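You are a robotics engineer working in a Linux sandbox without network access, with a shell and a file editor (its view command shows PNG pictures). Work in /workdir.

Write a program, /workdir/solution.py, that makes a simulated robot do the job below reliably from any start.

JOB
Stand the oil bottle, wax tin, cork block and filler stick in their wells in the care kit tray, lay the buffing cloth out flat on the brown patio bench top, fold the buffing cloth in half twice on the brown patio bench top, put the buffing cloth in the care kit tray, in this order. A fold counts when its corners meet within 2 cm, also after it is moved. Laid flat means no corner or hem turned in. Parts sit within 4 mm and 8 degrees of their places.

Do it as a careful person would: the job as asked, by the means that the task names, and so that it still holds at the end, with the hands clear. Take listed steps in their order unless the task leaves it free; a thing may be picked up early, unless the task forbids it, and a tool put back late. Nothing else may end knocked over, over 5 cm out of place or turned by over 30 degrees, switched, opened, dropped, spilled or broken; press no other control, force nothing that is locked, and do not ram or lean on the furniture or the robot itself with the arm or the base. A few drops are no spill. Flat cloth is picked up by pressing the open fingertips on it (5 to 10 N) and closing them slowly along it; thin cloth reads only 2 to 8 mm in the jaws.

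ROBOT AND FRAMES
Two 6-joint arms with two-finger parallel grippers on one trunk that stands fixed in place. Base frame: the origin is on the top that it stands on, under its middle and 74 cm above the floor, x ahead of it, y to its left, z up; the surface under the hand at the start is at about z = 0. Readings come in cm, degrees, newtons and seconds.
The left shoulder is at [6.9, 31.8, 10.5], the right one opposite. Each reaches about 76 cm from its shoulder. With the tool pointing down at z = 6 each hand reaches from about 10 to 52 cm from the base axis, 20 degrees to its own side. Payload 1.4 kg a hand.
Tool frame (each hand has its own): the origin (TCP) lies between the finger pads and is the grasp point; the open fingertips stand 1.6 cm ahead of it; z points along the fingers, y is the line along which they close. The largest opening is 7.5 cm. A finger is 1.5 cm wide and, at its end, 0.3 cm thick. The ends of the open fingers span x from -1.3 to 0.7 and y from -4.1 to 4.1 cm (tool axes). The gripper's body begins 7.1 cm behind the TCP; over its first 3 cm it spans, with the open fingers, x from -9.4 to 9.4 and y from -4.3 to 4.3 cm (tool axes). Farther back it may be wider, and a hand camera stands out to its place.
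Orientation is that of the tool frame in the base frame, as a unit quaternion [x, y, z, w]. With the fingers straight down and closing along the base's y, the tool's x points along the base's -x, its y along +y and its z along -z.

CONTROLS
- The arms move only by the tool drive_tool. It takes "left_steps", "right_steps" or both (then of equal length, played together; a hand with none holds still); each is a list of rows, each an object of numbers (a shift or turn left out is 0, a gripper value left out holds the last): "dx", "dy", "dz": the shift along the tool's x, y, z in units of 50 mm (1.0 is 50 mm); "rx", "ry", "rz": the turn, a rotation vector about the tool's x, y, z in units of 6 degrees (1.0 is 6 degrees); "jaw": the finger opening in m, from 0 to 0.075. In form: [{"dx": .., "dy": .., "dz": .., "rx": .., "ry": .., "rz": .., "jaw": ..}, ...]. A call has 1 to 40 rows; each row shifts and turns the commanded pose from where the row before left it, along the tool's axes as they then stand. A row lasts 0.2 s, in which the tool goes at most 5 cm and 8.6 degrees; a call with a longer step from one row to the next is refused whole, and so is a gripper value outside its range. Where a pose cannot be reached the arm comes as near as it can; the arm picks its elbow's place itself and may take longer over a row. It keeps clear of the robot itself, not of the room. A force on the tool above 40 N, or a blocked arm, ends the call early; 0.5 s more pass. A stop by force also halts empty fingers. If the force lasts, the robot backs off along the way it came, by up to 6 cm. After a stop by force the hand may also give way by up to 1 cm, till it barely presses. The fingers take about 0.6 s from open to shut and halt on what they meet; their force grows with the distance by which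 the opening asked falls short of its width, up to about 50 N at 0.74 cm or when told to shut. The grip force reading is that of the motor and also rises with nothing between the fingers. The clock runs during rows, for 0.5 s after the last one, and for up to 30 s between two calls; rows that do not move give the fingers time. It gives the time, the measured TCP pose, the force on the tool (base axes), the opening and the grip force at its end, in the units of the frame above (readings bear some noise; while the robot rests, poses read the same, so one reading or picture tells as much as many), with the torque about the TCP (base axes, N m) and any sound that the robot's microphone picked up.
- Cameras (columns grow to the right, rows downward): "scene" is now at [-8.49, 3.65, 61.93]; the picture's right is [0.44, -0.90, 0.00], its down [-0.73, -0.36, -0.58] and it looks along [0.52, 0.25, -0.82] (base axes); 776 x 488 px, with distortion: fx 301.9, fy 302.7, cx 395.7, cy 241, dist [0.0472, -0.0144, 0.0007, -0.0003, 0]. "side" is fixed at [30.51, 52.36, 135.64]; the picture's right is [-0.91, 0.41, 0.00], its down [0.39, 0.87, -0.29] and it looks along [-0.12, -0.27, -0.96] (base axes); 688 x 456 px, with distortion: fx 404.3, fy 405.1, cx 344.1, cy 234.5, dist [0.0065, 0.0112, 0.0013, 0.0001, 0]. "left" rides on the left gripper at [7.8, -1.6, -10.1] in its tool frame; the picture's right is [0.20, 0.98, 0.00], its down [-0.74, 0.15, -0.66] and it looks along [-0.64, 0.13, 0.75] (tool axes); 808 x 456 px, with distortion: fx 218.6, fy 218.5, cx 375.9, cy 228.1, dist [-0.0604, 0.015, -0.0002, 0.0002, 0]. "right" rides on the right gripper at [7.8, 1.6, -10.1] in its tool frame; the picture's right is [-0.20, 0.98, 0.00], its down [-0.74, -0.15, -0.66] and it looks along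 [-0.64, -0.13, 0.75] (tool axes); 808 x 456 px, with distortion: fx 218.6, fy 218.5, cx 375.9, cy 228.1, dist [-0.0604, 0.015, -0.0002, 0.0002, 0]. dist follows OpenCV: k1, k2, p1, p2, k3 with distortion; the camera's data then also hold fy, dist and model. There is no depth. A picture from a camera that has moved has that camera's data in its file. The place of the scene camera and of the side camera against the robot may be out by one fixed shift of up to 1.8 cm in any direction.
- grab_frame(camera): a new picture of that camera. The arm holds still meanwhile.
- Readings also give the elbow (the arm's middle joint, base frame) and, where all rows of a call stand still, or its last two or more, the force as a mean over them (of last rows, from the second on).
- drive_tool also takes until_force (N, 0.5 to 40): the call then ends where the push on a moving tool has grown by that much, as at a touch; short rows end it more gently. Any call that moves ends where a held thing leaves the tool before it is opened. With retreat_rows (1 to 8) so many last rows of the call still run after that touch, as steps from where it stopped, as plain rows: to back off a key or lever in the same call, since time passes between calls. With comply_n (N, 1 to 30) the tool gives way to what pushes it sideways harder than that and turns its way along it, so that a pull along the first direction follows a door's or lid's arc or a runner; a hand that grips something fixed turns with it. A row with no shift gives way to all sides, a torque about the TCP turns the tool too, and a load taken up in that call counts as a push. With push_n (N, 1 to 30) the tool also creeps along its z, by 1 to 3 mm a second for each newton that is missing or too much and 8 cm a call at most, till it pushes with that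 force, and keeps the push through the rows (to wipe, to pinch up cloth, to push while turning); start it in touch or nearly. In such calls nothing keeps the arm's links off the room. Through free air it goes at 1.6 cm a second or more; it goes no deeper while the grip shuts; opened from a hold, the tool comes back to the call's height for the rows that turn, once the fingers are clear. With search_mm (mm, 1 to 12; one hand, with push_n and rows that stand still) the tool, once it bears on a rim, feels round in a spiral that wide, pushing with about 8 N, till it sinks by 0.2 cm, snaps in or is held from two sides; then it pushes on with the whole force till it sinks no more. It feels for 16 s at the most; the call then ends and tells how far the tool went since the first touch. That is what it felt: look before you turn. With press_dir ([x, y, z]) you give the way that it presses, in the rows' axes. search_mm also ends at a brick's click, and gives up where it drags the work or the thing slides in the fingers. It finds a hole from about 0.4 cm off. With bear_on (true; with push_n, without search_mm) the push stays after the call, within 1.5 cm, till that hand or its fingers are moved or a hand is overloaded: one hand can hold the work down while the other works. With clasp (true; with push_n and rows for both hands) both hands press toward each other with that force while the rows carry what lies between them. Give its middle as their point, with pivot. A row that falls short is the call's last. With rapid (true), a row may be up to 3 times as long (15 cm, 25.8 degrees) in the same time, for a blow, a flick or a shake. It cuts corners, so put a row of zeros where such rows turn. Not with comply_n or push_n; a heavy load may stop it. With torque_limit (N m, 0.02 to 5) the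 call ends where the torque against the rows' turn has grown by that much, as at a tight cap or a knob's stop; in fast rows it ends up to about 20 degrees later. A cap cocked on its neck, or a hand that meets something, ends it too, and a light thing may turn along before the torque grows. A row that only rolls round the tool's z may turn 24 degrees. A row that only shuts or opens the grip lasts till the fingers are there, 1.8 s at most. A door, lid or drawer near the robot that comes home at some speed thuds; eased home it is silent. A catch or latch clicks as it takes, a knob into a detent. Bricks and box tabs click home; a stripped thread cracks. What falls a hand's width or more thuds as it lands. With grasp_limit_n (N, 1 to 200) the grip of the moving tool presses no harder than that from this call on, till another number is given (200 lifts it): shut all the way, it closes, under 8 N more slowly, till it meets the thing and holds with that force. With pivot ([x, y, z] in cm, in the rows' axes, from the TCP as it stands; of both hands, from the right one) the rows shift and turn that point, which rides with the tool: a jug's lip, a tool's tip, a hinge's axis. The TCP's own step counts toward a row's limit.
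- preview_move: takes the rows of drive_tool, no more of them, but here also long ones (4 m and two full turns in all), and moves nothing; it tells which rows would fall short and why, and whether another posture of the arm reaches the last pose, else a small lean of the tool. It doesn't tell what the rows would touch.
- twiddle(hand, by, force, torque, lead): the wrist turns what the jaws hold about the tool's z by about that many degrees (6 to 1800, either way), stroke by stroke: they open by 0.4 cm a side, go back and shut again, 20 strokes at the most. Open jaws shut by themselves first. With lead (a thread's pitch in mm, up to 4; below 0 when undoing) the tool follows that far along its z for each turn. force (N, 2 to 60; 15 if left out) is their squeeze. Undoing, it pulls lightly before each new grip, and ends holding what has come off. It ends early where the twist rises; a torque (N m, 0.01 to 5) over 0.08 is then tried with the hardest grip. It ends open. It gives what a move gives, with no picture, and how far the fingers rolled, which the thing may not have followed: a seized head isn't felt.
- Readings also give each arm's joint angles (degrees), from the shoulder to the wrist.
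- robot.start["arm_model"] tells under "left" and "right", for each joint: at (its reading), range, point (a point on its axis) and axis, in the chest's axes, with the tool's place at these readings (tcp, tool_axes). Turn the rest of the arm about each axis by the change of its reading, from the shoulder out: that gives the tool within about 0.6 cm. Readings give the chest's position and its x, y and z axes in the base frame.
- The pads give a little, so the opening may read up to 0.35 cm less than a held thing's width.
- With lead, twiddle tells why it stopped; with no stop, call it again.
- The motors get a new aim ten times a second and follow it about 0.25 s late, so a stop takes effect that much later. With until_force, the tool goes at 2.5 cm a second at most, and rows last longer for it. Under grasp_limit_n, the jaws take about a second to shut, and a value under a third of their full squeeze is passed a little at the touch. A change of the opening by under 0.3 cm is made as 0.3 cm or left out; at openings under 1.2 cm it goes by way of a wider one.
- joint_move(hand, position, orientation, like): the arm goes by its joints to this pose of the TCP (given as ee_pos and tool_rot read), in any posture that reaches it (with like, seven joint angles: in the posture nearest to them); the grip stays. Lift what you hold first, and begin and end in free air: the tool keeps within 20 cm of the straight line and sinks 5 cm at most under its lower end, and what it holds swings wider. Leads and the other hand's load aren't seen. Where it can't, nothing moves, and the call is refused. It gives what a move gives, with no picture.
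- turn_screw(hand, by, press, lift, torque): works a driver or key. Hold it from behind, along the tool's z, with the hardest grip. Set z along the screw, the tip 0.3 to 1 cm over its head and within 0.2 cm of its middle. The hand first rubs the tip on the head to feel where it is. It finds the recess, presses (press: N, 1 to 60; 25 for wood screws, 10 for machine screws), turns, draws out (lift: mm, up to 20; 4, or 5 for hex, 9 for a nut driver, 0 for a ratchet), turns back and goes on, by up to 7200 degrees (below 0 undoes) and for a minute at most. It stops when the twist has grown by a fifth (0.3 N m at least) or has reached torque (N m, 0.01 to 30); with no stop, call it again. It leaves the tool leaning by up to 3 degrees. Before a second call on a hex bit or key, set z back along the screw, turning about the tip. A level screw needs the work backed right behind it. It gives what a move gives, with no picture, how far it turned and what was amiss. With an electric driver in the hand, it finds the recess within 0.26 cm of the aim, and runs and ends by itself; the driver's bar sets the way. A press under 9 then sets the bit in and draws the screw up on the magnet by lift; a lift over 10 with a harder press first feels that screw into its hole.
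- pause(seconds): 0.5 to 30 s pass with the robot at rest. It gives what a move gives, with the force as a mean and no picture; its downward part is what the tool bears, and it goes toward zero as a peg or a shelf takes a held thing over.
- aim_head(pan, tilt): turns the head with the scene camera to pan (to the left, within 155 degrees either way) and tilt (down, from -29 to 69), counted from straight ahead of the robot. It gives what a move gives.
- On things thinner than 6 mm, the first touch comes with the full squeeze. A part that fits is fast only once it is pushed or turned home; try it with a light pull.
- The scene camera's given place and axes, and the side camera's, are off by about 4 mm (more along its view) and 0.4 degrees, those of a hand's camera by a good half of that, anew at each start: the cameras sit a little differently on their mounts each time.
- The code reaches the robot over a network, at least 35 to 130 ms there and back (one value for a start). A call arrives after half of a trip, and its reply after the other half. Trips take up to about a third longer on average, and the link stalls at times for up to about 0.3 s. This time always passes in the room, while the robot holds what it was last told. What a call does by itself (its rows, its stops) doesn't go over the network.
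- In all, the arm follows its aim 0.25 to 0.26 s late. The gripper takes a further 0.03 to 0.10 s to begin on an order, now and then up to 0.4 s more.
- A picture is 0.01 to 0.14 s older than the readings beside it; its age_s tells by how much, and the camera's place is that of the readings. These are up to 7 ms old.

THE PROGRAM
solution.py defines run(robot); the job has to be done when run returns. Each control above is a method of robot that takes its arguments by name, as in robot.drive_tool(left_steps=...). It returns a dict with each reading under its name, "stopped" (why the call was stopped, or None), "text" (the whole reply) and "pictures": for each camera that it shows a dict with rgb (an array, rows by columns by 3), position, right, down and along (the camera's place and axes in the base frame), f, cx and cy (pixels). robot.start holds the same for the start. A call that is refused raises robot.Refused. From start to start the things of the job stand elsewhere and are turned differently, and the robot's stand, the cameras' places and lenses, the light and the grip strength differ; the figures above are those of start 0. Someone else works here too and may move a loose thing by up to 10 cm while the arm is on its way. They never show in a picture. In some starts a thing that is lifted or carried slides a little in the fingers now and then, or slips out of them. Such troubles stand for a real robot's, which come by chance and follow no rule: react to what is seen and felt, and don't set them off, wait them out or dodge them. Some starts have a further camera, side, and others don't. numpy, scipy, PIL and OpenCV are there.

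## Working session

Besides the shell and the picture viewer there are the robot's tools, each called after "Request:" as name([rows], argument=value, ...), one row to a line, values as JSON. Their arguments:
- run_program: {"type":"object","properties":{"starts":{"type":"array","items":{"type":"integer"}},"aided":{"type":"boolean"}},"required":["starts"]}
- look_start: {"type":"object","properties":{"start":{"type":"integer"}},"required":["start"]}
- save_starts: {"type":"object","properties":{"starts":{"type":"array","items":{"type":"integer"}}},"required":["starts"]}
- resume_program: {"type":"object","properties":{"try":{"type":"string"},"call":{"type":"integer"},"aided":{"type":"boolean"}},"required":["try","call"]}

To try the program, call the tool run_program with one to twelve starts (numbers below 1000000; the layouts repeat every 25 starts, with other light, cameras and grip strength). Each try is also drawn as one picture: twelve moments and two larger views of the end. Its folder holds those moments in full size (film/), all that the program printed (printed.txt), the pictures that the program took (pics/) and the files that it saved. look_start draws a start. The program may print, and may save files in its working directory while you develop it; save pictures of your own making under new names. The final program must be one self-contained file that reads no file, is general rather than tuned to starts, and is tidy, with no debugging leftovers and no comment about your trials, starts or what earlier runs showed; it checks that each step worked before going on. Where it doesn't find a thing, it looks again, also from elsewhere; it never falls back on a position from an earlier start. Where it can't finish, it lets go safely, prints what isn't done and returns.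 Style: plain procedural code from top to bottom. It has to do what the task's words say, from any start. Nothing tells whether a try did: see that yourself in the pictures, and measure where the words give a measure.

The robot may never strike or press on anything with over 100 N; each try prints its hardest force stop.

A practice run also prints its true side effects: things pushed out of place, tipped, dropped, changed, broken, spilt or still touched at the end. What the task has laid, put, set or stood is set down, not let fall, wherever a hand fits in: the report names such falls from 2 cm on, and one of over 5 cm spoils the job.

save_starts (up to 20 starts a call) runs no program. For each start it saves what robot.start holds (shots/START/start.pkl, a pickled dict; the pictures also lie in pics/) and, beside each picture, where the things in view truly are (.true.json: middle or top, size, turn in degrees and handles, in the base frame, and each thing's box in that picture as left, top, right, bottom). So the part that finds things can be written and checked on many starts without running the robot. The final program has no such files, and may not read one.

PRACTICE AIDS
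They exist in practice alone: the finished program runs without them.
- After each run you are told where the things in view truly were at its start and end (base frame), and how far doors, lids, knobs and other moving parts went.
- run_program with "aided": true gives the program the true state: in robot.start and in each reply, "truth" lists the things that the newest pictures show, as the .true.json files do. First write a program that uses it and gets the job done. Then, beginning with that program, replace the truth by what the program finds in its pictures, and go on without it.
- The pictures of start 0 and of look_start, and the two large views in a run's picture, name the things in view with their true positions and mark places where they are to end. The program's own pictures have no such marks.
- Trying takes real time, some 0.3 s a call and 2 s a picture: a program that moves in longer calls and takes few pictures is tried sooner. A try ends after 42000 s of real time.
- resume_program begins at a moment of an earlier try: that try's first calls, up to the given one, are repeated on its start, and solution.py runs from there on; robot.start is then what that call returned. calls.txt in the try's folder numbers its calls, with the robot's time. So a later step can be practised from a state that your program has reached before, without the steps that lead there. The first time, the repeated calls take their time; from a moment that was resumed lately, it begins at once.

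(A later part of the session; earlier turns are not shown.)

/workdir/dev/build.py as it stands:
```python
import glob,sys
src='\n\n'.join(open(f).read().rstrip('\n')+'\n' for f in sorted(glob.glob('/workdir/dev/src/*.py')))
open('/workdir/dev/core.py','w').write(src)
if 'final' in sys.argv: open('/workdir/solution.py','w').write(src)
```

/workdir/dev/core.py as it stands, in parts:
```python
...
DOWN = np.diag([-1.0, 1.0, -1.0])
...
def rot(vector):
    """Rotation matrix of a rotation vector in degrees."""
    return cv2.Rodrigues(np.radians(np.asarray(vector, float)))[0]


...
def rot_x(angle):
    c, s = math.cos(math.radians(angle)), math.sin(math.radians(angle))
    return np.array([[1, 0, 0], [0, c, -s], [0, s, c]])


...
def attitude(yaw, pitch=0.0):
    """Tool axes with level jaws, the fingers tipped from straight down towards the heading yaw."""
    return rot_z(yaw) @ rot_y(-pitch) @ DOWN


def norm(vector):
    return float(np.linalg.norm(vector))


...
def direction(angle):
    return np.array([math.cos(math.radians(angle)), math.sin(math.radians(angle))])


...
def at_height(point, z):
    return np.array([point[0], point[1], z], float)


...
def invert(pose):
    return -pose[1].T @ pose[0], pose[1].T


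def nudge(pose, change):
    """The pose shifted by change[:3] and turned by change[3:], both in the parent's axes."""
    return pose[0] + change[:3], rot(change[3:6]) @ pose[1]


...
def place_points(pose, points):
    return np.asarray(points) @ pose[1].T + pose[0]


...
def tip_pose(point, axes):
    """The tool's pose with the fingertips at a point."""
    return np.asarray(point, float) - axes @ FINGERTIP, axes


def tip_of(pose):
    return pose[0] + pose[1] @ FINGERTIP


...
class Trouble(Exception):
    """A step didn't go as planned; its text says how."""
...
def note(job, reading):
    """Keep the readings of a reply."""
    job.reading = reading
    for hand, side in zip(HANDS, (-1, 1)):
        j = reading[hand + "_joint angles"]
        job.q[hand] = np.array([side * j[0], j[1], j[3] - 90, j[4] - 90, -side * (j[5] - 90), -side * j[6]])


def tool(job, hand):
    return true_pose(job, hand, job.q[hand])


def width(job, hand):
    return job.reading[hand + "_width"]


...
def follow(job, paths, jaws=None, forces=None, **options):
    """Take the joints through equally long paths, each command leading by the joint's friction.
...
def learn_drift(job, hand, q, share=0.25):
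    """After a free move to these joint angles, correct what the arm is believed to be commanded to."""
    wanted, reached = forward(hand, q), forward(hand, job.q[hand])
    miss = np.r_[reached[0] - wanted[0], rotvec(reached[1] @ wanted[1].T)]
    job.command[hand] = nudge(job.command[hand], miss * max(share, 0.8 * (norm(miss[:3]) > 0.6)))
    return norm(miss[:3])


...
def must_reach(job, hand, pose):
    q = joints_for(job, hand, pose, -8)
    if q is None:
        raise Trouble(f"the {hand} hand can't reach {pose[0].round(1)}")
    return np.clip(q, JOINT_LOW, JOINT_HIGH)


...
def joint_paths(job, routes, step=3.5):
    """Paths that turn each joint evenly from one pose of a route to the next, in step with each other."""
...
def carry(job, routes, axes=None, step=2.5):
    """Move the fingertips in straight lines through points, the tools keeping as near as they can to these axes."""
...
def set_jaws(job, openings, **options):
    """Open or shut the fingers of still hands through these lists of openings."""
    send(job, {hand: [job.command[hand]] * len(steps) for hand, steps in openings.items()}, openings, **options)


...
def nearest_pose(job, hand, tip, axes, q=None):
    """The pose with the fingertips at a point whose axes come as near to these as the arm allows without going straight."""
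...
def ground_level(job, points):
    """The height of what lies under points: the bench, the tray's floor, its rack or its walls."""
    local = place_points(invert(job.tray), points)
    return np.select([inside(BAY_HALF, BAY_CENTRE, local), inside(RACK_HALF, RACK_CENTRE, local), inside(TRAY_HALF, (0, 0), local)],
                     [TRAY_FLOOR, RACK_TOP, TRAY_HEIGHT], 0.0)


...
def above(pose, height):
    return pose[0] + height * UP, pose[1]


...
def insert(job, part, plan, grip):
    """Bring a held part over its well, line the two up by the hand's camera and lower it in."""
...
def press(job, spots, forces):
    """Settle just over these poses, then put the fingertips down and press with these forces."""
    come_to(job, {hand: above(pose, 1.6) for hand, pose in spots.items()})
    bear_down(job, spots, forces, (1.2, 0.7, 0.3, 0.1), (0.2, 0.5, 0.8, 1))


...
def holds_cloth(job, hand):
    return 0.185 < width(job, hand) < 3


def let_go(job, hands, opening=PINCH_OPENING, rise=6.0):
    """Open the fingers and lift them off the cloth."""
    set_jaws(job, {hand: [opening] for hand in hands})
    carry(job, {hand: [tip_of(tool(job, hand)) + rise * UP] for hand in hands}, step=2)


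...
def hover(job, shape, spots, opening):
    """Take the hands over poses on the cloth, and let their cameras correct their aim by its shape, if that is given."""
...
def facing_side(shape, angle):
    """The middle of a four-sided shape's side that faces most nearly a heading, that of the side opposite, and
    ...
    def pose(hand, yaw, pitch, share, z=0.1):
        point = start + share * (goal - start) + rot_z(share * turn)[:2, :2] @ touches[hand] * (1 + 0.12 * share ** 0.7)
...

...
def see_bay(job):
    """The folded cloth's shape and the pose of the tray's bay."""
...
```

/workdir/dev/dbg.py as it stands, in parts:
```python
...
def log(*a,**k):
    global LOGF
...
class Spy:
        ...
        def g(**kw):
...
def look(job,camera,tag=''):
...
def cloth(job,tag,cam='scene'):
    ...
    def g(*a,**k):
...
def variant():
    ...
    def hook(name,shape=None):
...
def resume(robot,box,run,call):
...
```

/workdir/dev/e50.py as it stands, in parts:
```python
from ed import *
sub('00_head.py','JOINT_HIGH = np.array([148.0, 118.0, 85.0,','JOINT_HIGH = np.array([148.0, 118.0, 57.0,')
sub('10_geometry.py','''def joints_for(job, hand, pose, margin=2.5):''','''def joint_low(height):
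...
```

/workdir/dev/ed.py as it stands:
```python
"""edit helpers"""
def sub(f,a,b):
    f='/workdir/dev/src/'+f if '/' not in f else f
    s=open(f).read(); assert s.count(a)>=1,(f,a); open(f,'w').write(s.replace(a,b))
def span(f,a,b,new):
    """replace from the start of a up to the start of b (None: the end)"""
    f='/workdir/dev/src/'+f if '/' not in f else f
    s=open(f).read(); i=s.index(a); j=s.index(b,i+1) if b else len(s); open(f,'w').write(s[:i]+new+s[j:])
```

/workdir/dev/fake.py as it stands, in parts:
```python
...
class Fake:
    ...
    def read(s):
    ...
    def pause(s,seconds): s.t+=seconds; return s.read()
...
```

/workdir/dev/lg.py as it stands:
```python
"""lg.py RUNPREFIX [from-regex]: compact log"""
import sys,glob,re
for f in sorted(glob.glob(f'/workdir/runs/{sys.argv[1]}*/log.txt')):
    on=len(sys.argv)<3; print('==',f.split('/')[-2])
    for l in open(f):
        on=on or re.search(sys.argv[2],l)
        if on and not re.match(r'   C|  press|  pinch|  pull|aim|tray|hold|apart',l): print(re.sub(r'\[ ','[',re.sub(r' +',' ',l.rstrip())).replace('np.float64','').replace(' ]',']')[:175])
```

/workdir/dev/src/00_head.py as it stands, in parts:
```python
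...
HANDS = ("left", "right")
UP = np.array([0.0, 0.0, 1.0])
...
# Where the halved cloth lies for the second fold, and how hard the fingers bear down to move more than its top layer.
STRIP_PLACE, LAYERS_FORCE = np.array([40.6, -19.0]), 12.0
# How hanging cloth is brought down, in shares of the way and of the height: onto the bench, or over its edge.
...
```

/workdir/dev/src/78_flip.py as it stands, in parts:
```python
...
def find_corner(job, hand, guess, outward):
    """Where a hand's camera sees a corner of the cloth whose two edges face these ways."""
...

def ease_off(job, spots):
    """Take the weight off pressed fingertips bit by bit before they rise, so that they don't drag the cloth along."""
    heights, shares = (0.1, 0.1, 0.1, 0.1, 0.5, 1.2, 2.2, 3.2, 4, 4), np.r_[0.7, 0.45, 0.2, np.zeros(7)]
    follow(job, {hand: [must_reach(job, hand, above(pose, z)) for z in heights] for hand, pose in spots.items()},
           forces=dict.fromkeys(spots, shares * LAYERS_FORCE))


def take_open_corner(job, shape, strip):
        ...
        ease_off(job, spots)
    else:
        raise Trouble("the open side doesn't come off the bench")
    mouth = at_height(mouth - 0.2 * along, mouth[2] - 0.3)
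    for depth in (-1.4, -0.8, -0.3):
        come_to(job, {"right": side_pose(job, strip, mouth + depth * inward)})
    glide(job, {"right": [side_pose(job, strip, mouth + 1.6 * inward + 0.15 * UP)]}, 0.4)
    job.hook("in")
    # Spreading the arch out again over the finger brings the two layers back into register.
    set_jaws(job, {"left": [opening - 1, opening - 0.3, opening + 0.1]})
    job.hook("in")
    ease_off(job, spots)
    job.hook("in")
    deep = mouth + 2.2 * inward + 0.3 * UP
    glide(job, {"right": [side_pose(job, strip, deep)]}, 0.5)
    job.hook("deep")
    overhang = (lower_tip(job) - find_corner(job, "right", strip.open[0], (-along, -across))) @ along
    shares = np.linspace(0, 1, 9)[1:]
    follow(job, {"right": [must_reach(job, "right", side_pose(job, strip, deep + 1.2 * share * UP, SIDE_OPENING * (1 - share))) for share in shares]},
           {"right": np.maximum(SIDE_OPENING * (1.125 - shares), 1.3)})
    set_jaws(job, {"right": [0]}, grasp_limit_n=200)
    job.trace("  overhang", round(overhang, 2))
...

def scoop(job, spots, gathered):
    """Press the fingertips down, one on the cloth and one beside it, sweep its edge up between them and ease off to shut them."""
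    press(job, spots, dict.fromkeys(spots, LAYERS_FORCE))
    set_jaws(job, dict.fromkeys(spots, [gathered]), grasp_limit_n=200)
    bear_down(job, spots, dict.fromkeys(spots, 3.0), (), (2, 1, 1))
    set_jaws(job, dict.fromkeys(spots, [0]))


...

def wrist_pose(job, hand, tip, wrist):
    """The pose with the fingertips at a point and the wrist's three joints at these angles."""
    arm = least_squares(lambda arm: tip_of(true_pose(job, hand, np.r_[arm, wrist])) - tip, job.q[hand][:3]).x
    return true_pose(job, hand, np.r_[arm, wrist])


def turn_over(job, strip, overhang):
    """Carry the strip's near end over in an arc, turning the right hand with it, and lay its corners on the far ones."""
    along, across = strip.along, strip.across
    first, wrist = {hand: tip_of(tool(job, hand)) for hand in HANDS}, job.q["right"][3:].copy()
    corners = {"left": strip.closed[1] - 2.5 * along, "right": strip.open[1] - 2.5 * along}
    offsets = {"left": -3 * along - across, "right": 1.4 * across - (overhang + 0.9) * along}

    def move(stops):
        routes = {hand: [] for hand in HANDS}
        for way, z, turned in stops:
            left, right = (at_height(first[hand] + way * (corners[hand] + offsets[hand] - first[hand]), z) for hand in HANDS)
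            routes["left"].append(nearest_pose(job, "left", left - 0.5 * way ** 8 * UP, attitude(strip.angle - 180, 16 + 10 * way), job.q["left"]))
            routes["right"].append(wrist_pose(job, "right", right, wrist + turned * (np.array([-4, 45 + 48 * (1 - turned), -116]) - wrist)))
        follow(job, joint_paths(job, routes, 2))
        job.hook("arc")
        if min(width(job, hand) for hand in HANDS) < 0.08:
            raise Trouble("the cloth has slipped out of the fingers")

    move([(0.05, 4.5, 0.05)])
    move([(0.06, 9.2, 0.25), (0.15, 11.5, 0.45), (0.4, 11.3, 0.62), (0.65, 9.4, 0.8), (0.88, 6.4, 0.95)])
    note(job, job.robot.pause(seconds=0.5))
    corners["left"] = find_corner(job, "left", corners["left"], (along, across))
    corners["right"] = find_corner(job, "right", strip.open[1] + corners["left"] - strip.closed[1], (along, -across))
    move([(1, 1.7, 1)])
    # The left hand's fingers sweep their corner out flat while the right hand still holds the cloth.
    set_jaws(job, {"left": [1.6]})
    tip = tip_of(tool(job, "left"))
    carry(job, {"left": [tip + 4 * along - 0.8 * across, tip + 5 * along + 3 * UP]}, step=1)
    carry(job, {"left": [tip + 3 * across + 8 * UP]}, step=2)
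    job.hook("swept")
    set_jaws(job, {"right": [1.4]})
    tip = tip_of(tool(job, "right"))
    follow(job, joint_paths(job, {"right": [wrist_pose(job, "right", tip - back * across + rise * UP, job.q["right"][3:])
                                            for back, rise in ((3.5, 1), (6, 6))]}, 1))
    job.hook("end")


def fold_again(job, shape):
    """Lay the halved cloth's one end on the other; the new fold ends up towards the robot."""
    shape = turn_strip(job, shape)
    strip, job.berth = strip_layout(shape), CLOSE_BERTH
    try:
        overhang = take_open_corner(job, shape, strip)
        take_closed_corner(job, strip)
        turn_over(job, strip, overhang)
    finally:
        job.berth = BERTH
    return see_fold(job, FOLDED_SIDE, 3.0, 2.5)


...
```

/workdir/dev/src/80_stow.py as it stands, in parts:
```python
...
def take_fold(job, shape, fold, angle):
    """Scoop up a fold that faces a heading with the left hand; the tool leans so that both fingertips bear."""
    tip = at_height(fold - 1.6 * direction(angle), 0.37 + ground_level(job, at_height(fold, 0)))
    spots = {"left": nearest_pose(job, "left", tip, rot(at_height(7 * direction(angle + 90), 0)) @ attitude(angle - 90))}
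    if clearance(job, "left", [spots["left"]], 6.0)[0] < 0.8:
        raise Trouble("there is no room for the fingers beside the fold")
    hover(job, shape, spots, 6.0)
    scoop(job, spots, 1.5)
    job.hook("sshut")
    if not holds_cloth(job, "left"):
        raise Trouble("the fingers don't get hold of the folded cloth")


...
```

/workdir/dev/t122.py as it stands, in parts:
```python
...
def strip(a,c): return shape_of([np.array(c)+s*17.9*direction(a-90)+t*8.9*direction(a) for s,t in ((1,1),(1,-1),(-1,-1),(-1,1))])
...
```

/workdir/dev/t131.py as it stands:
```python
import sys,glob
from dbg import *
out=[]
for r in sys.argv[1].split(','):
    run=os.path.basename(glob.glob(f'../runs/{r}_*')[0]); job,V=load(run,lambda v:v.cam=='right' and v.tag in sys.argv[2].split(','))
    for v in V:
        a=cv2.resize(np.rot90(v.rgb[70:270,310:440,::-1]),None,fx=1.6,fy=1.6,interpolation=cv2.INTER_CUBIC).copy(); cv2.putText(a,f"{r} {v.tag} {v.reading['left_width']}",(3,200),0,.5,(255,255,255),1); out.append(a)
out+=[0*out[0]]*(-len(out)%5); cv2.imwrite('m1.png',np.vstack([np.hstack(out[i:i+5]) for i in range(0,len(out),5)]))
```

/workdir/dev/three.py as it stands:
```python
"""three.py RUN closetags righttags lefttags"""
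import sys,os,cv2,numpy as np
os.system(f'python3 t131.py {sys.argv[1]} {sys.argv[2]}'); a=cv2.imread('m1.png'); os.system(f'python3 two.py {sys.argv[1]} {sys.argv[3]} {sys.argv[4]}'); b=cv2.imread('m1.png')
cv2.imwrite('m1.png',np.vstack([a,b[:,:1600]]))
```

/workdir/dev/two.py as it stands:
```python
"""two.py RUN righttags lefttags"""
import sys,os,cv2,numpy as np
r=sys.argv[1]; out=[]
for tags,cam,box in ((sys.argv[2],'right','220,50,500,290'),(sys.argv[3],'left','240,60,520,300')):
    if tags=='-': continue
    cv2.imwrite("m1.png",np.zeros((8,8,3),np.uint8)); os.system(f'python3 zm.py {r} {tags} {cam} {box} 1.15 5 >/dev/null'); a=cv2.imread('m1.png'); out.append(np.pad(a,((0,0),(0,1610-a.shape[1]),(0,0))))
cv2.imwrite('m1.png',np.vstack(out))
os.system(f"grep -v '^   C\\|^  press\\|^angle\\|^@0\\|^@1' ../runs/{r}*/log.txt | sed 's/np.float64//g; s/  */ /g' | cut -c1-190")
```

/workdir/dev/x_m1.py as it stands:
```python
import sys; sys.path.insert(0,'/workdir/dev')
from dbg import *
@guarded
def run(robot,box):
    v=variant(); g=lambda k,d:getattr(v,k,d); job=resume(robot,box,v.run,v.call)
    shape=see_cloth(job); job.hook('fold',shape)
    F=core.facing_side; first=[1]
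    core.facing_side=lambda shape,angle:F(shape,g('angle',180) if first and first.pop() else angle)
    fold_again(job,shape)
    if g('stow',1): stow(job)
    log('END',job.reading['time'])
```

```bash
cd /workdir/dev; python3 - <<'E'
from ed import *
f='78_flip.py'
span(f,'    # Spreading the arch out again','    deep = mouth','    ease_off(job, spots)\n')
span(f,'def scoop(','def wrist_pose','''def scoop(job, pose, inward):
    """Press the left fingertips down, one on the cloth and one beside it; the first stays put while the other sweeps the edge up to it."""
    opening, shares = width(job, "left"), np.r_[np.linspace(0, 1, 5), 1]
    press(job, {"left": pose}, {"left": SCOOP_FORCE})
    follow(job, {"left": [must_reach(job, "left", (pose[0] + 0.1 * UP + share * opening / 2 * inward, pose[1])) for share in shares[1:]]},
           {"left": opening * (1 - shares[:-1])}, {"left": [SCOOP_FORCE] * 5}, grasp_limit_n=200)


def take_closed_corner(job, strip):
    """Scoop up the strip's near end with the left hand, next to the fold."""
    def spot(corner, opening):
        return tip_pose(corner + (opening / 2 - 0.6) * strip.along - strip.across, rot(-5 * strip.across) @ attitude(strip.angle - 180, 16))

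    corner = strip.closed[0]
    for opening in (3.9, 4.2, 4.5, 4.8):
        follow(job, joint_paths(job, {"left": [nudge(spot(corner, opening), (*(3.5 * UP - 3 * strip.across), 0, 0, 0))]}), {"left": opening})
        note(job, job.robot.pause(seconds=0.5))
        corner = find_corner(job, "left", corner, (strip.across, -strip.along))
        scoop(job, spot(corner, opening), strip.along)
        job.hook("lshut")
        if holds_cloth(job, "left"):
            return
        let_go(job, ["left"], 1.5, 4)
    raise Trouble("the fingers don't get hold of the halved cloth's end")


''')
span(f,'def turn_over','def fold_again','''def turn_over(job, strip, overhang):
    """Carry the strip's near end over in an arc, turning the right hand with it, and lay its corners on the far ones.

    The first steep lift draws the far end in, within the left hand's reach; that hand swings its camera clear of the bottle.
    """
    along, across = strip.along, strip.across
    first, wrist = {hand: tip_of(tool(job, hand)) for hand in HANDS}, job.q["right"][3:].copy()
    corners = {"left": strip.closed[1] - 4 * along, "right": strip.open[1] - 4 * along}
    offsets = {"left": -3 * along - 0.6 * across, "right": 2.3 * across - (overhang - 0.2) * along}

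    def move(stops):
        routes = {hand: [] for hand in HANDS}
        for way, z, turned in stops:
            left, right = (at_height(first[hand] + way * (corners[hand] + offsets[hand] - first[hand]), z) for hand in HANDS)
            axes = attitude(strip.angle - 180 - 33 * min(1, 1.2 * way), 16 * (1 - way))
            routes["left"].append(nearest_pose(job, "left", left - 0.5 * way ** 8 * UP, axes, job.q["left"]))
            routes["right"].append(wrist_pose(job, "right", right, wrist + turned * (np.array([-4, 45 + 48 * (1 - turned), -116]) - wrist)))
        paths = joint_paths(job, routes, 2)
        follow(job, paths)
        for hand in HANDS:
            learn_drift(job, hand, paths[hand][-1], 0.5)
        job.hook("arc")
        if min(width(job, hand) for hand in HANDS) < 0.08:
            raise Trouble("the cloth has slipped out of the fingers")

    for stops in (((0.05, 4.5, 0.08), (0.06, 9.2, 0.29), (0.08, 12.5, 0.38), (0.4, 11.3, 0.62)), ((0.65, 9.4, 0.8), (0.88, 6.4, 0.95))):
        move(stops)
        shift = find_corner(job, "left", corners["left"], (along, across)) - corners["left"]
        corners = {"left": corners["left"] + shift, "right": find_corner(job, "right", corners["right"] + shift, (along, -across))}
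    move([(1, 1.7, 1)])
    # The left hand's fingers sweep their corner out flat while the right hand still holds the cloth.
    set_jaws(job, {"left": [1.6]})
    tip = tip_of(tool(job, "left"))
    carry(job, {"left": [tip + 4 * along + 0.5 * across, tip + 5 * along + across + 3 * UP]}, step=1)
    carry(job, {"left": [tip + 2 * along + across + 9 * UP]}, step=2)
    job.hook("swept")
    set_jaws(job, {"right": [1.4]})
    tip = tip_of(tool(job, "right"))
    follow(job, joint_paths(job, {"right": [wrist_pose(job, "right", tip - back * across + rise * UP, job.q["right"][3:])
                                            for back, rise in ((3.5, 1), (6, 6))]}, 1))
    job.hook("end")


''')
sub('00_head.py','STRIP_PLACE, LAYERS_FORCE = np.array([40.6, -19.0]), 12.0','STRIP_PLACE, LAYERS_FORCE, SCOOP_FORCE = np.array([40.6, -19.0]), 12.0, 6.0')
sub('80_stow.py','scoop(job, spots, 1.5)','scoop(job, spots["left"], at_height(-direction(angle), 0))')
E
python3 build.py; cp x_m1.py ../solution.py; echo "run='188_start130',call=9,angle=90" > queue.txt
```

```text
(no output)
```

Request:
resume_program(try="188_start130", call=366, aided=true)

```text
start 130: the program ran to its end; ended at 881 s after 116 calls; force stops 0; side effects: none; picture: runs/195_start130/film.png
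truly, at the start (base frame, cm): worktop oil bottle middle [50.2, 34.7, 5.2], turned 119.0 degrees; wax tin middle [39.8, -10.5, 1.9], turned -20.0 degrees; cork block middle [54.2, 0.0, 1.9], turned 137.0 degrees; filler stick middle [59.3, 22.9, 3.4], turned 0.0 degrees; buffing cloth middle [9.4, 66.1, 2.1], its own corners [[22.5, 68.5, 0.4], [10.2, 70.7, 0.1], [-3.1, 69.0, 0.1], [5.3, 56.1, 0.1]], 20% lying open; brown patio bench top top [27.0, -15.0, 0.0], turned -90.0 degrees; care kit tray top [28.6, 17.0, 0.6], turned -90.0 degrees; care kit tray middle [32.5, 17.0, 1.8], turned 90.0 degrees
truly, at the end (base frame, cm): worktop oil bottle middle [44.7, 8.1, 5.8], turned 55.0 degrees; wax tin middle [44.5, 14.8, 2.5], turned -19.0 degrees; cork block middle [44.6, 21.9, 2.5], turned -90.0 degrees; filler stick middle [44.7, 26.8, 4.0], turned -13.0 degrees; buffing cloth middle [29.3, 16.8, 1.1], its own corners [[22.3, 7.7, 1.1], [22.5, 6.8, 1.0], [22.0, 6.3, 0.8], [23.4, 8.9, 1.4]], 25% lying open; brown patio bench top top [27.0, -15.0, 0.0], turned -90.0 degrees; care kit tray top [28.6, 17.0, 0.6], turned -90.0 degrees; care kit carton middle [4.5, -61.0, 5.5], turned 96.0 degrees
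```

```bash
cd /workdir/dev; python3 lg.py 195; python3 three.py 195 open,in,deep,shut arc,swept,end lshut,swept,sshut,sin >/dev/null
```

```text
== 195_start130
VARIANT run='188_start130',call=9,angle=90
@0 fold call 1 t 704 open 0.51 cover 0.54 sides [35.8 17.8 36.5 17.9] gaps [0.2 0.3 0.5 0.5] pairs [0.4 0.6 34.8 35.1 35.3 35.6] w [0.0, 0.0]
 edge 1 edge 13 edge 0 edge 13 corner left [0. 0.13]
 arch [1.07 -0.42 0.29] 0.39
# open B [56.7 -28.8 0.2] rel [-0.6 0.4 0.1] [-34.4 2.2 0.7] [-34.3 2.2 0.1] MAX 34.5 | held-tip [-4.3 1.5 -1.7] [-4.2 1.5 -2.3] z 2.6 w [4.67, 4.51]
# in B [56.7 -28.8 0.2] rel [-0.6 0.4 0.1] [-34.2 2.3 0.6] [-34.2 2.3 0.1] MAX 34.3 | held-tip [-5.3 -1.1 -1.8] [-5.3 -1.1 -2.3] z 2.6 w [4.68, 4.51]
# deep B [56.7 -28.8 0.2] rel [-0.6 0.4 0.2] [-34.9 2.4 0.2] [-34.4 2.4 0.] MAX 35.0 | held-tip [-5.5 -2.2 -2.2] [-5. -2.2 -2.4] z 2.6 w [4.68, 4.51]
 edge 11 edge 8 edge 13 edge 8 corner right [0.69 0.2]
 overhang 5.84
# shut B [56.6 -28.8 0.2] rel [-0.6 0.4 0.2] [-34.9 2.6 0.8] [-34.4 2.6 0.7] MAX 35.0 | held-tip [-5.2 -1.6 -0.4] [-4.7 -1.6 -0.5] z 1.4 w [4.68, 0.26]
 edge 13 edge 9 edge 13 edge 8 corner left [-0.8 0.48]
# lshut B [56.1 -28.3 0.2] rel [-0.6 0.4 0.2] [-34.3 2.8 1.6] [-34. 2.7 1.4] MAX 34.5 | held-tip [-5.2 -0.8 0.4] [-4.9 -0.9 0.2] z 1.4 w [0.26, 0.26]
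# arc B [53.4 -29.6 0.2] rel [-0.6 0.4 0.2] [-21.7 3.5 11.8] [-22.4 4.1 11.2] MAX 25.4 | held-tip [-3.8 -1.2 1.] [-4.5 -0.6 0.4] z 11.0 w [0.24, 0.24]
 edge 12 edge 0 edge 12 edge 0 corner left [-0.42 -0.]
 edge 13 edge 13 edge 13 edge 13 corner right [-1.24 1.62]
# arc B [53.4 -29.6 0.2] rel [-0.6 0.4 0.2] [-9.1 3.5 11.5] [-9.7 4.8 11.] MAX 15.4 | held-tip [-0.1 0.8 5.3] [-0.7 2.1 4.8] z 6.4 w [0.24, 0.24]
 edge 11 edge 13 edge 13 edge 13 corner left [-0.07 -1.36]
 edge 12 edge 13 edge 13 edge 13 corner right [0.54 -1.21]
# arc B [53.4 -29.7 0.2] rel [-0.6 0.4 0.2] [-1.2 2.5 4.6] [-1.9 3.7 4.7] MAX 6.3 | held-tip [5.1 0.4 3.] [4.4 1.6 3.1] z 1.8 w [0.24, 0.24]
# swept B [53.1 -30.8 0.2] rel [-0.5 0.5 0.1] [-1.4 1. 1.] [-1.5 2.7 2.4] MAX 3.9 | held-tip [4.6 -2.2 -0.5] [4.5 -0.5 0.9] z 1.7 w [1.63, 0.24]
# end B [53.1 -30.8 0.1] rel [-0.5 0.4 0.2] [-0.8 0.7 0.5] [-0.6 2.4 0.8] MAX 2.6 | held-tip [5.4 3.5 -6.5] [5.6 5.2 -6.2] z 7.1 w [1.63, 1.44]
@1 fold call 60 t 790 open 0.26 cover 0.27 sides [17.8 18.6 17.7 17.8] gaps [0.2 0.5 0.7 0.4] pairs [0.5 0.7 1.2 1.7 2.1 2.6] w [1.63, 1.44]
@2 stow call 62 t 792 open 0.26 cover 0.25 sides [17.3 18.1 16.9 17.2] gaps [0.2 0.4 0.7 0.5] pairs [0.5 0.7 1.2 1.7 2.1 2.6] w [1.63, 1.44]
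@3 stow call 70 t 815 open 0.26 cover 0.25 sides [17.1 17.4 17. 16.8] gaps [0.1 0.3 0.3 0.1] pairs [0.4 0.7 1.1 1.5 1.8 2.3] w [1.63, 7.46]
@4 sshut call 79 t 834 open 0.22 pairs [0.4 0.7 1.1 1.6 1.9 2.4] w [0.39, 7.46]
@5 sin call 82 t 839 open 0.24 pairs [0.7 0.9 1.4 1.7 2.3 3.] w [0.39, 7.46]
@6 stow call 86 t 845 open 0.25 cover 0.25 sides [16.8 18.1 17.9 17.] gaps [0.7 0.4 0.4 0.3] pairs [0.7 0.9 1.5 1.7 2.3 3.] w [4.51, 7.46]
TROUBLE there is no room for the fingers beside the fold
@7 stow call 90 t 850 open 0.25 cover 0.25 sides [16.8 18.1 17.9 17.] gaps [0.6 0.6 0.4 0.3] pairs [0.7 0.9 1.5 1.7 2.3 3.] w [3.51, 7.46]
TROUBLE there is no room for the fingers beside the fold
@8 stow call 94 t 854 open 0.25 cover 0.25 sides [16.8 18.1 17.9 17.] gaps [0.6 0.4 0.4 0.3] pairs [0.7 0.9 1.5 1.7 2.3 3.] w [3.51, 7.46]
TROUBLE there is no room for the fingers beside the fold
@9 stow call 98 t 859 open 0.25 cover 0.25 sides [16.7 18.1 17.9 17.] gaps [0.6 0.8 0.4 0.3] pairs [0.7 0.9 1.5 1.7 2.3 3.] w [3.51, 7.46]
TROUBLE there is no room for the fingers beside the fold
@10 stow call 102 t 864 open 0.25 cover 0.25 sides [16.7 18.1 17.9 17.] gaps [0.6 0.4 0.4 0.3] pairs [0.7 0.9 1.5 1.7 2.3 3.] w [3.51, 7.46]
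TROUBLE there is no room for the fingers beside the fold
@11 stow call 106 t 868 open 0.25 cover 0.25 sides [16.8 18.1 17.9 17.] gaps [0.6 0.4 0.4 0.3] pairs [0.7 0.9 1.5 1.7 2.3 3.] w [3.51, 7.46]
TROUBLE there is no room for the fingers beside the fold
@12 stow call 110 t 873 open 0.25 cover 0.25 sides [16.8 18.1 17.9 17.] gaps [0.6 0.6 0.4 0.3] pairs [0.7 0.9 1.5 1.7 2.3 3.] w [3.51, 7.46]
TROUBLE there is no room for the fingers beside the fold
@13 stow call 114 t 878 open 0.25 cover 0.25 sides [16.8 18.1 17.9 17.] gaps [0.7 0.6 0.4 0.3] pairs [0.7 0.9 1.5 1.7 2.3 3.] w [3.51, 7.46]
TROUBLE there is no room for the fingers beside the fold
FAILED Traceback (most recent call last):
 File "/workdir/dev/dbg.py", line 95, in run
 try: f(Spy(robot),box)
 ~^^^^^^^^^^^^^^^^
 File "solution.py", line 10, in run
 if g('stow',1): stow(job)
 ~~~~^^^^^
 File "/workdir/dev/core.py", line 2379, in stow
 raise Trouble(problem)
core.Trouble: there is no room for the fingers beside the fold
```

View /workdir/dev/m1.png

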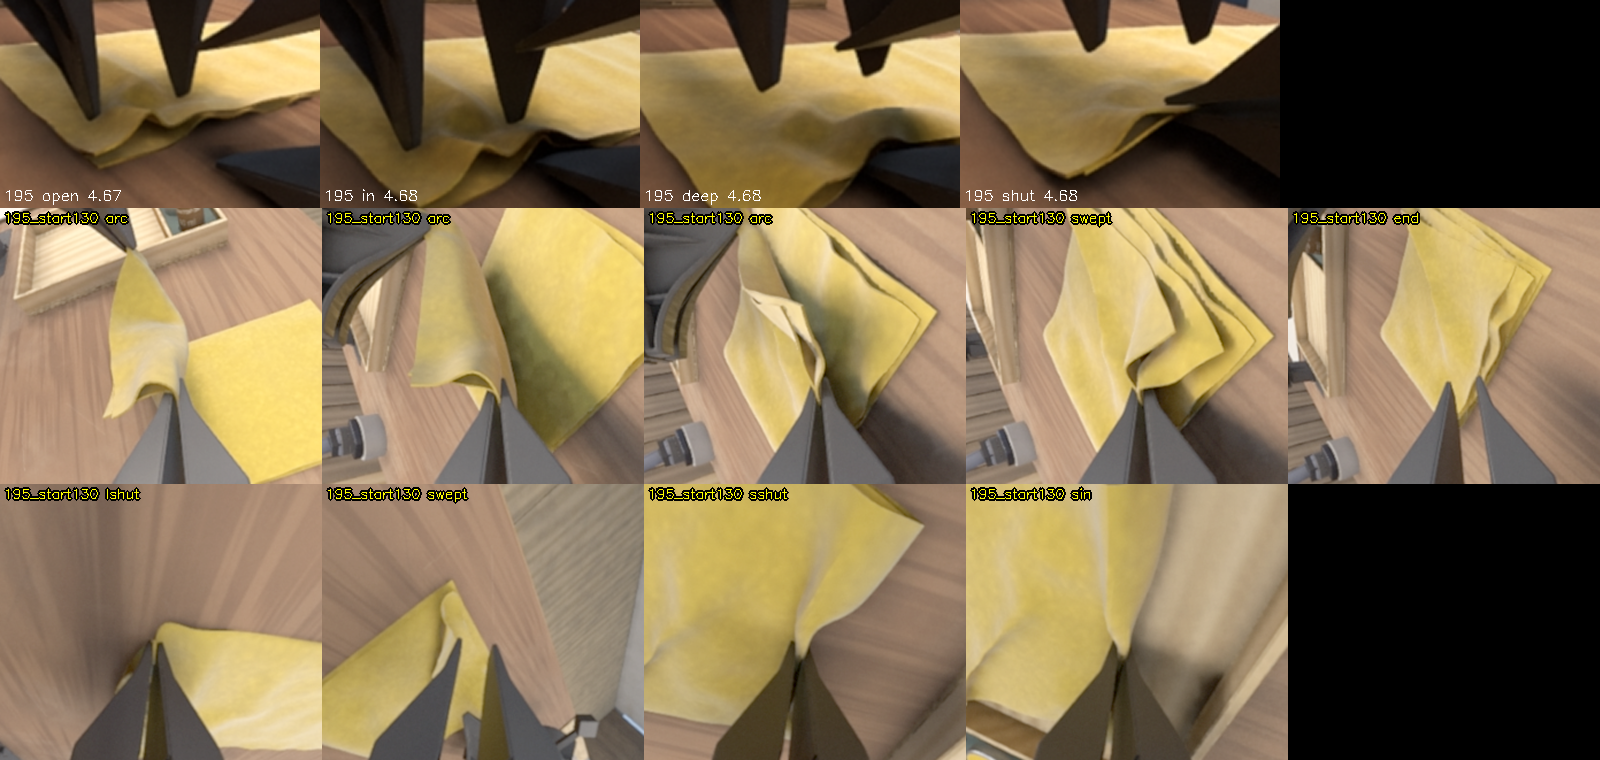

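```bash
cd /workdir/dev; cat > t140.py <<'E'
import glob,re,numpy as np
np.set_printoptions(precision=1,suppress=True)
for f in sorted(glob.glob('../runs/*/log.txt')):
    L=open(f).read().splitlines(); S=[(l,np.array(eval(L[i+1][5:]))) for i,l in enumerate(L) if re.match(r'@\d+ stow',l)]
    for (a,A),(b,B) in zip(S,S[1:]):
        if B[:,1].mean()-A[:,1].mean()>15 and np.ptp(A[:,:2],axis=0).max()<4:
            o=np.argsort(A[:,2]); r=lambda C:(C[o]-C[o[0]])[1:,:2]
            print(f.split('/')[2],'before',*r(A),'change',*(r(B)-r(A)),'z',B[o,2])
E
python3 t140.py; python3 zm.py 195 stow scene 300,100,600,330 1.7 3 >/dev/null 2>&1; cat zm.py
```

```text
117_start140 before [ 1.8 -0.6] [ 1.6 -0.9] [ 0.4 -0.3] change [-0.2  0.3] [-0.1  0.6] [-0.1  1.9] z [0.7 0.9 1.4 1.3]
145_start157 before [ 0.  -2.4] [ 0.  -1.3] [-0.7 -0.5] change [0.2 1.6] [0.4 1.1] [-0.   2.1] z [0.7 1.2 1.5 1.5]
153_start161 before [-1.2  0.7] [-0.9  1.7] [-0.6  0.1] change [ 0.3 -0.2] [ 0.4 -1.3] [-0.1 -0. ] z [0.8 0.8 0.7 0.8]
153_start163 before [ 1.5 -1.2] [0.1 0.1] [0.3 1.2] change [-0.4  1.8] [-0.2  1.5] [0.2 1.6] z [0.8 1.2 1.1 2.5]
153_start166 before [ 2.6 -1.8] [ 1.9 -1.2] [ 2.7 -0.9] change [-0.9  1.5] [-1.   1.5] [-1.4  2.6] z [0.7 2.1 1.7 2.4]
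153_start169 before [-0.1 -0.3] [ 0.  -0.4] [0. 0.] change [ 0.1 -0.1] [0.  0.1] [-2.1  3.3] z [0.9 1.  1.7 1. ]
153_start171 before [-1.4  1.1] [ 0.9 -0.2] [-0.7  1.2] change [ 0.6 -1.1] [0.7 0.1] [ 0.6 -0.1] z [1.  0.7 1.2 1.5]
153_start172 before [-0.8  1.6] [1. 0.] [0.5 0.1] change [0.  0.3] [0.2 0.1] [-3.1  3.8] z [0.7 0.9 0.8 0.7]
164_start130 before [0.2 0. ] [ 1.8 -0.8] [ 3.2 -2.9] change [-0.1 -0.2] [0.4 0.5] [-0.6  0.5] z [0.7 0.8 1.2 1.8]
188_start130 before [ 2.4 -1.3] [ 2.7 -0.7] [0.3 0.7] change [-0.6  0.3] [-0.5 -0.1] [-0.3  1.1] z [0.7 0.9 1.  1. ]
195_start130 before [0.3 0.6] [0.5 0.9] [2. 1.] change [ 0.2 -0.1] [-0.2  0.5] [-0.6  1.6] z [0.8 1.  1.1 1.4]
"""zm.py runs tags cam x0,y0,x1,y1 zoom cols: zoomed, brightened crops"""
from show import *
ims=[];lab=[]; tags=sys.argv[2].split(','); cam=sys.argv[3]; x0,y0,x1,y1=eval(sys.argv[4]); Z=float(sys.argv[5])
for d in sorted(sum([glob.glob(f'/workdir/runs/{r}*') for r in sys.argv[1].split(',')],[])):
    run=d.split('/')[-1]; job,V=load(run,lambda v:v.cam==cam and v.tag and any(v.tag.startswith(t) for t in tags))
    for v in V:
        im=cv2.resize(((v.rgb[y0:y1,x0:x1,::-1]/255.)**.6*255).astype(np.uint8),None,fx=Z,fy=Z,interpolation=cv2.INTER_CUBIC)
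        ims.append(im); lab.append(run+' '+v.tag)
mont(ims,int(sys.argv[6]),1,'/workdir/dev/m1.png',lab)
```

View /workdir/runs/195_start130/film.png

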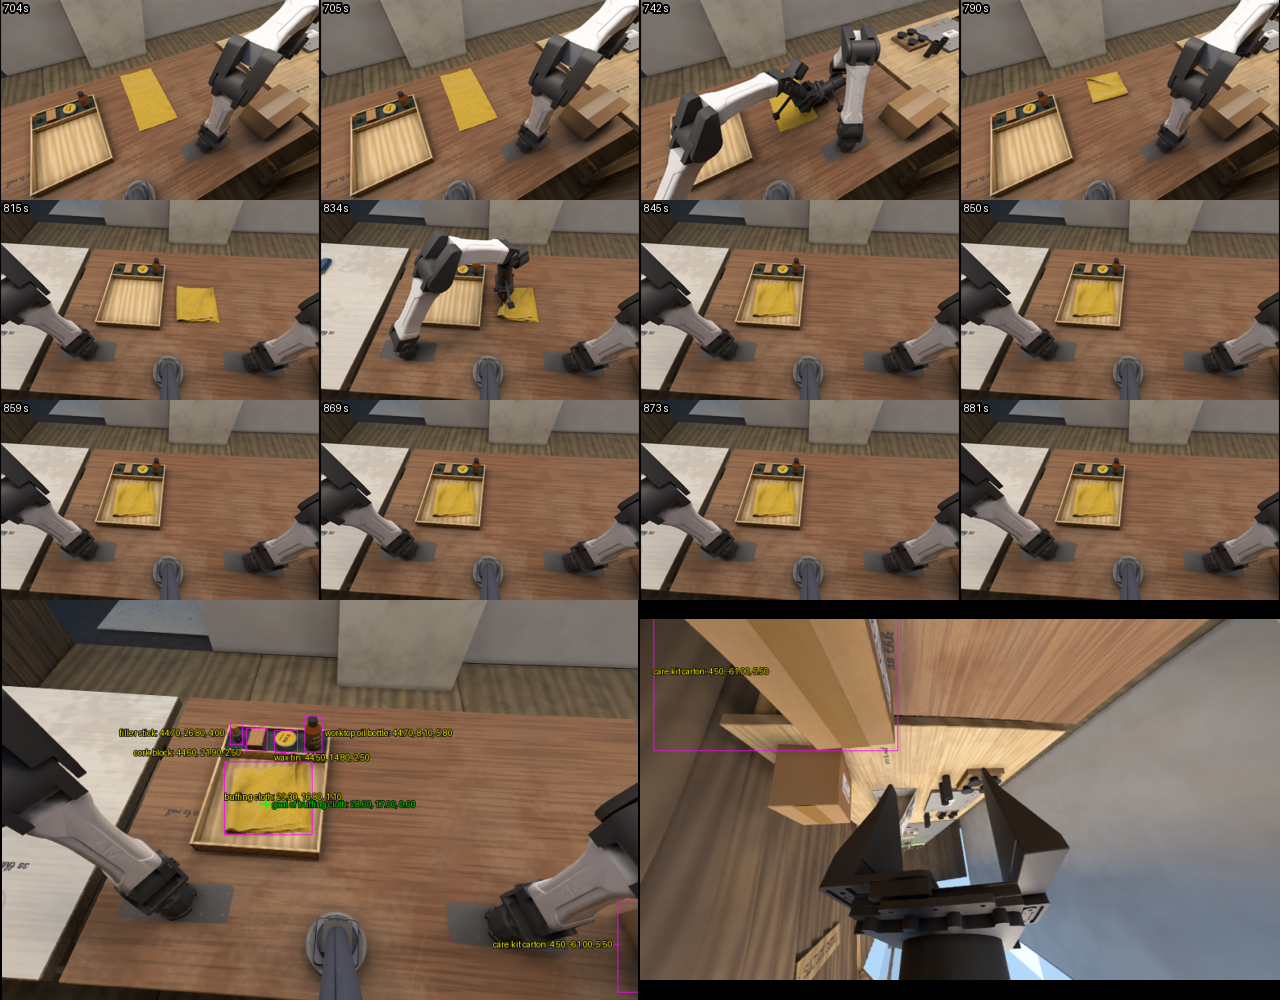

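```bash
cd /workdir/dev; grep -h -A12 "stow call" ../runs/153_start1{61,63,66,71}/log.txt | grep pinch; cat > x_s2.py <<'E'
import sys; sys.path.insert(0,'/workdir/dev')
from dbg import *
@guarded
def run(robot,box):
    v=variant(); g=lambda k,d:getattr(v,k,d); job=resume(robot,box,g('run','195_start130'),g('call',70))
    shape,bay=see_bay(job); fold,hems,angle=facing_side(shape,90); C0=corners(job); o=np.argsort(C0[:,2]); op=g('op',4.); F=g('F',6.); n=at_height(direction(angle),0); t=at_height(direction(angle+90),0); f=at_height(fold,ground_level(job,at_height(fold,0)))
    def see(tag): look(job,'left',tag); C=corners(job); log(tag,((tip_of(tool(job,'left'))-f)@np.c_[n,UP]).round(2),'w',width(job,'left'),job.reading['left_force'],'B',C[o[0]],*((C[o]-C[o[0]])[1:]).round(1),'MAX %.1f'%max(norm(a-b) for a in C for b in C))
    def pose(k,w):
        lean=g('lean',12)+(g('lean2',25)-g('lean',12))*k
        return nearest_pose(job,'left',f+(g('gap',.6)-op/2*(1+k))*n+max(w/2*math.sin(math.radians(lean)),.0)*UP,rot(lean*t)@attitude(angle-90))
    hover(job,None,{'left':pose(0,op)},op); note(job,job.robot.pause(seconds=.5))
    f=f+(find_corner(job,'left',f-3*t,(n,-t))-f)@n*n
    press(job,{'left':pose(0,op)},{'left':F}); see('pressed'); S=np.r_[np.linspace(0,1,g('n',5)),1]
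    follow(job,{'left':[must_reach(job,'left',above(pose(k,op*(1-k)),.1)) for k in S[1:]]},{'left':op*(1-S[:-1])},{'left':[F]*(len(S)-1)},grasp_limit_n=200); see('shut')
    (x,y,_),wall=place_points(invert(bay),tip_of(tool(job,'left'))),-12.8
    carry(job,{'left':place_points(bay,[(x,y,3.5),(0,wall-3,6)])},{'left':bay[1]@rot_x(-30)@DOWN},2); see('up')
    carry(job,{'left':place_points(bay,[(0,wall+4,6),(0,wall+9,3)])},{'left':bay[1]@rot_x(-30)@DOWN},2); see('over')
    carry(job,{'left':place_points(bay,[(0,5.7,2),(0,7.,1.2)])},{'left':bay[1]@rot_x(-30)@DOWN},2); let_go(job,['left'],3); see('in')
E
cp x_s2.py ../solution.py; printf "op=4.2\nop=5.5,lean=10,lean2=35,F=10,n=7" > queue.txt
```

```text
(no output)
```

Request:
resume_program(try="195_start130", call=436, aided=true)

```text
start 130: the program ran to its end; ended at 844 s after 18 calls; force stops 0; side effects: none; picture: runs/196_start130/film.png
truly, at the start (base frame, cm): worktop oil bottle middle [50.2, 34.7, 5.2], turned 119.0 degrees; wax tin middle [39.8, -10.5, 1.9], turned -20.0 degrees; cork block middle [54.2, 0.0, 1.9], turned 137.0 degrees; filler stick middle [59.3, 22.9, 3.4], turned 0.0 degrees; buffing cloth middle [9.4, 66.1, 2.1], its own corners [[22.5, 68.5, 0.4], [10.2, 70.7, 0.1], [-3.1, 69.0, 0.1], [5.3, 56.1, 0.1]], 20% lying open; brown patio bench top top [27.0, -15.0, 0.0], turned -90.0 degrees; care kit tray top [28.6, 17.0, 0.6], turned -90.0 degrees; care kit tray middle [32.5, 17.0, 1.8], turned 90.0 degrees
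truly, at the end (base frame, cm): worktop oil bottle middle [44.7, 8.1, 5.8], turned 55.0 degrees; wax tin middle [44.5, 14.8, 2.5], turned -19.0 degrees; cork block middle [44.6, 21.9, 2.5], turned -90.0 degrees; filler stick middle [44.7, 26.8, 4.0], turned -13.0 degrees; buffing cloth middle [28.9, 15.7, 1.0], its own corners [[21.7, 6.2, 1.3], [21.2, 6.1, 0.9], [20.9, 5.8, 0.8], [22.1, 8.8, 1.3]], 27% lying open; brown patio bench top top [27.0, -15.0, 0.0], turned -90.0 degrees; care kit tray top [28.6, 17.0, 0.6], turned -90.0 degrees; care kit tray middle [32.5, 17.0, 1.8], turned 90.0 degrees; care kit carton middle [4.5, -61.0, 5.5], turned 96.0 degrees
```

Request:
resume_program(try="195_start130", call=436, aided=true)

```text
start 130: the program ran to its end; ended at 845 s after 18 calls; force stops 0; side effects: none; picture: runs/197_start130/film.png
truly, at the start (base frame, cm): worktop oil bottle middle [50.2, 34.7, 5.2], turned 119.0 degrees; wax tin middle [39.8, -10.5, 1.9], turned -20.0 degrees; cork block middle [54.2, 0.0, 1.9], turned 137.0 degrees; filler stick middle [59.3, 22.9, 3.4], turned 0.0 degrees; buffing cloth middle [9.4, 66.1, 2.1], its own corners [[22.5, 68.5, 0.4], [10.2, 70.7, 0.1], [-3.1, 69.0, 0.1], [5.3, 56.1, 0.1]], 20% lying open; brown patio bench top top [27.0, -15.0, 0.0], turned -90.0 degrees; care kit tray top [28.6, 17.0, 0.6], turned -90.0 degrees; care kit tray middle [32.5, 17.0, 1.8], turned 90.0 degrees
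truly, at the end (base frame, cm): worktop oil bottle middle [44.7, 8.1, 5.8], turned 55.0 degrees; wax tin middle [44.5, 14.8, 2.5], turned -19.0 degrees; cork block middle [44.6, 21.9, 2.5], turned -90.0 degrees; filler stick middle [44.7, 26.8, 4.0], turned -13.0 degrees; buffing cloth middle [29.1, 15.3, 1.0], its own corners [[21.5, 6.1, 1.2], [21.0, 6.0, 1.0], [20.7, 5.7, 0.8], [22.0, 8.8, 1.2]], 26% lying open; brown patio bench top top [27.0, -15.0, 0.0], turned -90.0 degrees; care kit tray top [28.6, 17.0, 0.6], turned -90.0 degrees; care kit tray middle [32.5, 17.0, 1.8], turned 90.0 degrees; care kit carton middle [4.5, -61.0, 5.5], turned 96.0 degrees
```

```bash
cd /workdir/dev; for r in 196 197; do python3 lg.py $r; done; python3 zm.py 196,197 pressed,shut,up,over,in left 250,60,530,300 1.15 5
```

```text
== 196_start130
VARIANT op=4.2
@0 stow call 1 t 815 open 0.26 cover 0.25 sides [17.1 17.4 17. 16.8] gaps [0.1 0.3 0.3 0.1] pairs [0.4 0.7 1.1 1.5 1.8 2.3] w [1.63, 7.46]
 edge 9 edge 0 edge 10 edge 0 corner left [-0.28 -0.]
pressed [-1.38 0.51] w 4.21 [2.0, 0.0, 9.7] B [21. -20.2 0.1] [0.3 0.6 0.2] [0.5 0.9 0.4] [2. 1. 0.7] MAX 2.3
shut [-2.57 0.25] w 0.23 [2.5, -0.7, 9.4] B [21. -21.4 0.1] [0.2 0.6 0.2] [0.5 0.9 0.4] [1.5 2.4 0.8] MAX 2.9
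up [3.9 5.49] w 0.23 [5.4, -4.6, -0.5] B [21.2 -14.6 0.1] [0.3 0.6 0.2] [0.6 0.9 0.4] [1.6 2.4 0.8] MAX 3.0
over [15.88 2.65] w 0.23 [0.4, -1.5, 3.4] B [20.7 -2.9 0.1] [0.3 0.5 0.2] [0.6 0.6 0.3] [1. 2.9 1.2] MAX 3.3
in [25.72 7.07] w 3.03 [0.1, -0.8, -3.3] B [20.9 5.8 0.8] [0.3 0.3 0.1] [0.8 0.4 0.5] [1.2 3. 0.5] MAX 3.3
== 197_start130
VARIANT op=5.5,lean=10,lean2=35,F=10,n=7
@0 stow call 1 t 815 open 0.26 cover 0.25 sides [17.1 17.3 17. 16.8] gaps [0.1 0.3 0.3 0.1] pairs [0.4 0.7 1.1 1.5 1.8 2.3] w [1.63, 7.46]
 edge 9 edge 0 edge 10 edge 0 corner left [-0.13 0.]
pressed [-1.87 0.46] w 5.5 [-0.5, -1.8, 12.7] B [21. -20.2 0.1] [0.3 0.6 0.2] [0.5 0.9 0.4] [2. 1. 0.7] MAX 2.3
shut [-3.31 0.18] w 0.21 [0.2, 2.1, 13.6] B [21. -20.2 0.1] [0.3 0.6 0.2] [0.6 0.9 0.4] [1.5 2.8 0.8] MAX 3.3
up [3.83 5.48] w 0.21 [4.3, -3.5, -0.1] B [21. -14.7 0.1] [0.3 0.6 0.2] [0.7 0.9 0.4] [1.5 2.8 0.8] MAX 3.3
over [15.72 2.73] w 0.21 [0.1, -0.7, 2.3] B [20.3 -3.1 0.1] [0.3 0.5 0.2] [0.7 0.6 0.3] [1.1 3. 1.1] MAX 3.4
in [25.43 7.15] w 3.01 [0.5, -1.6, -2.9] B [20.7 5.7 0.8] [0.3 0.3 0.2] [0.8 0.4 0.4] [1.3 3.1 0.4] MAX 3.4
```

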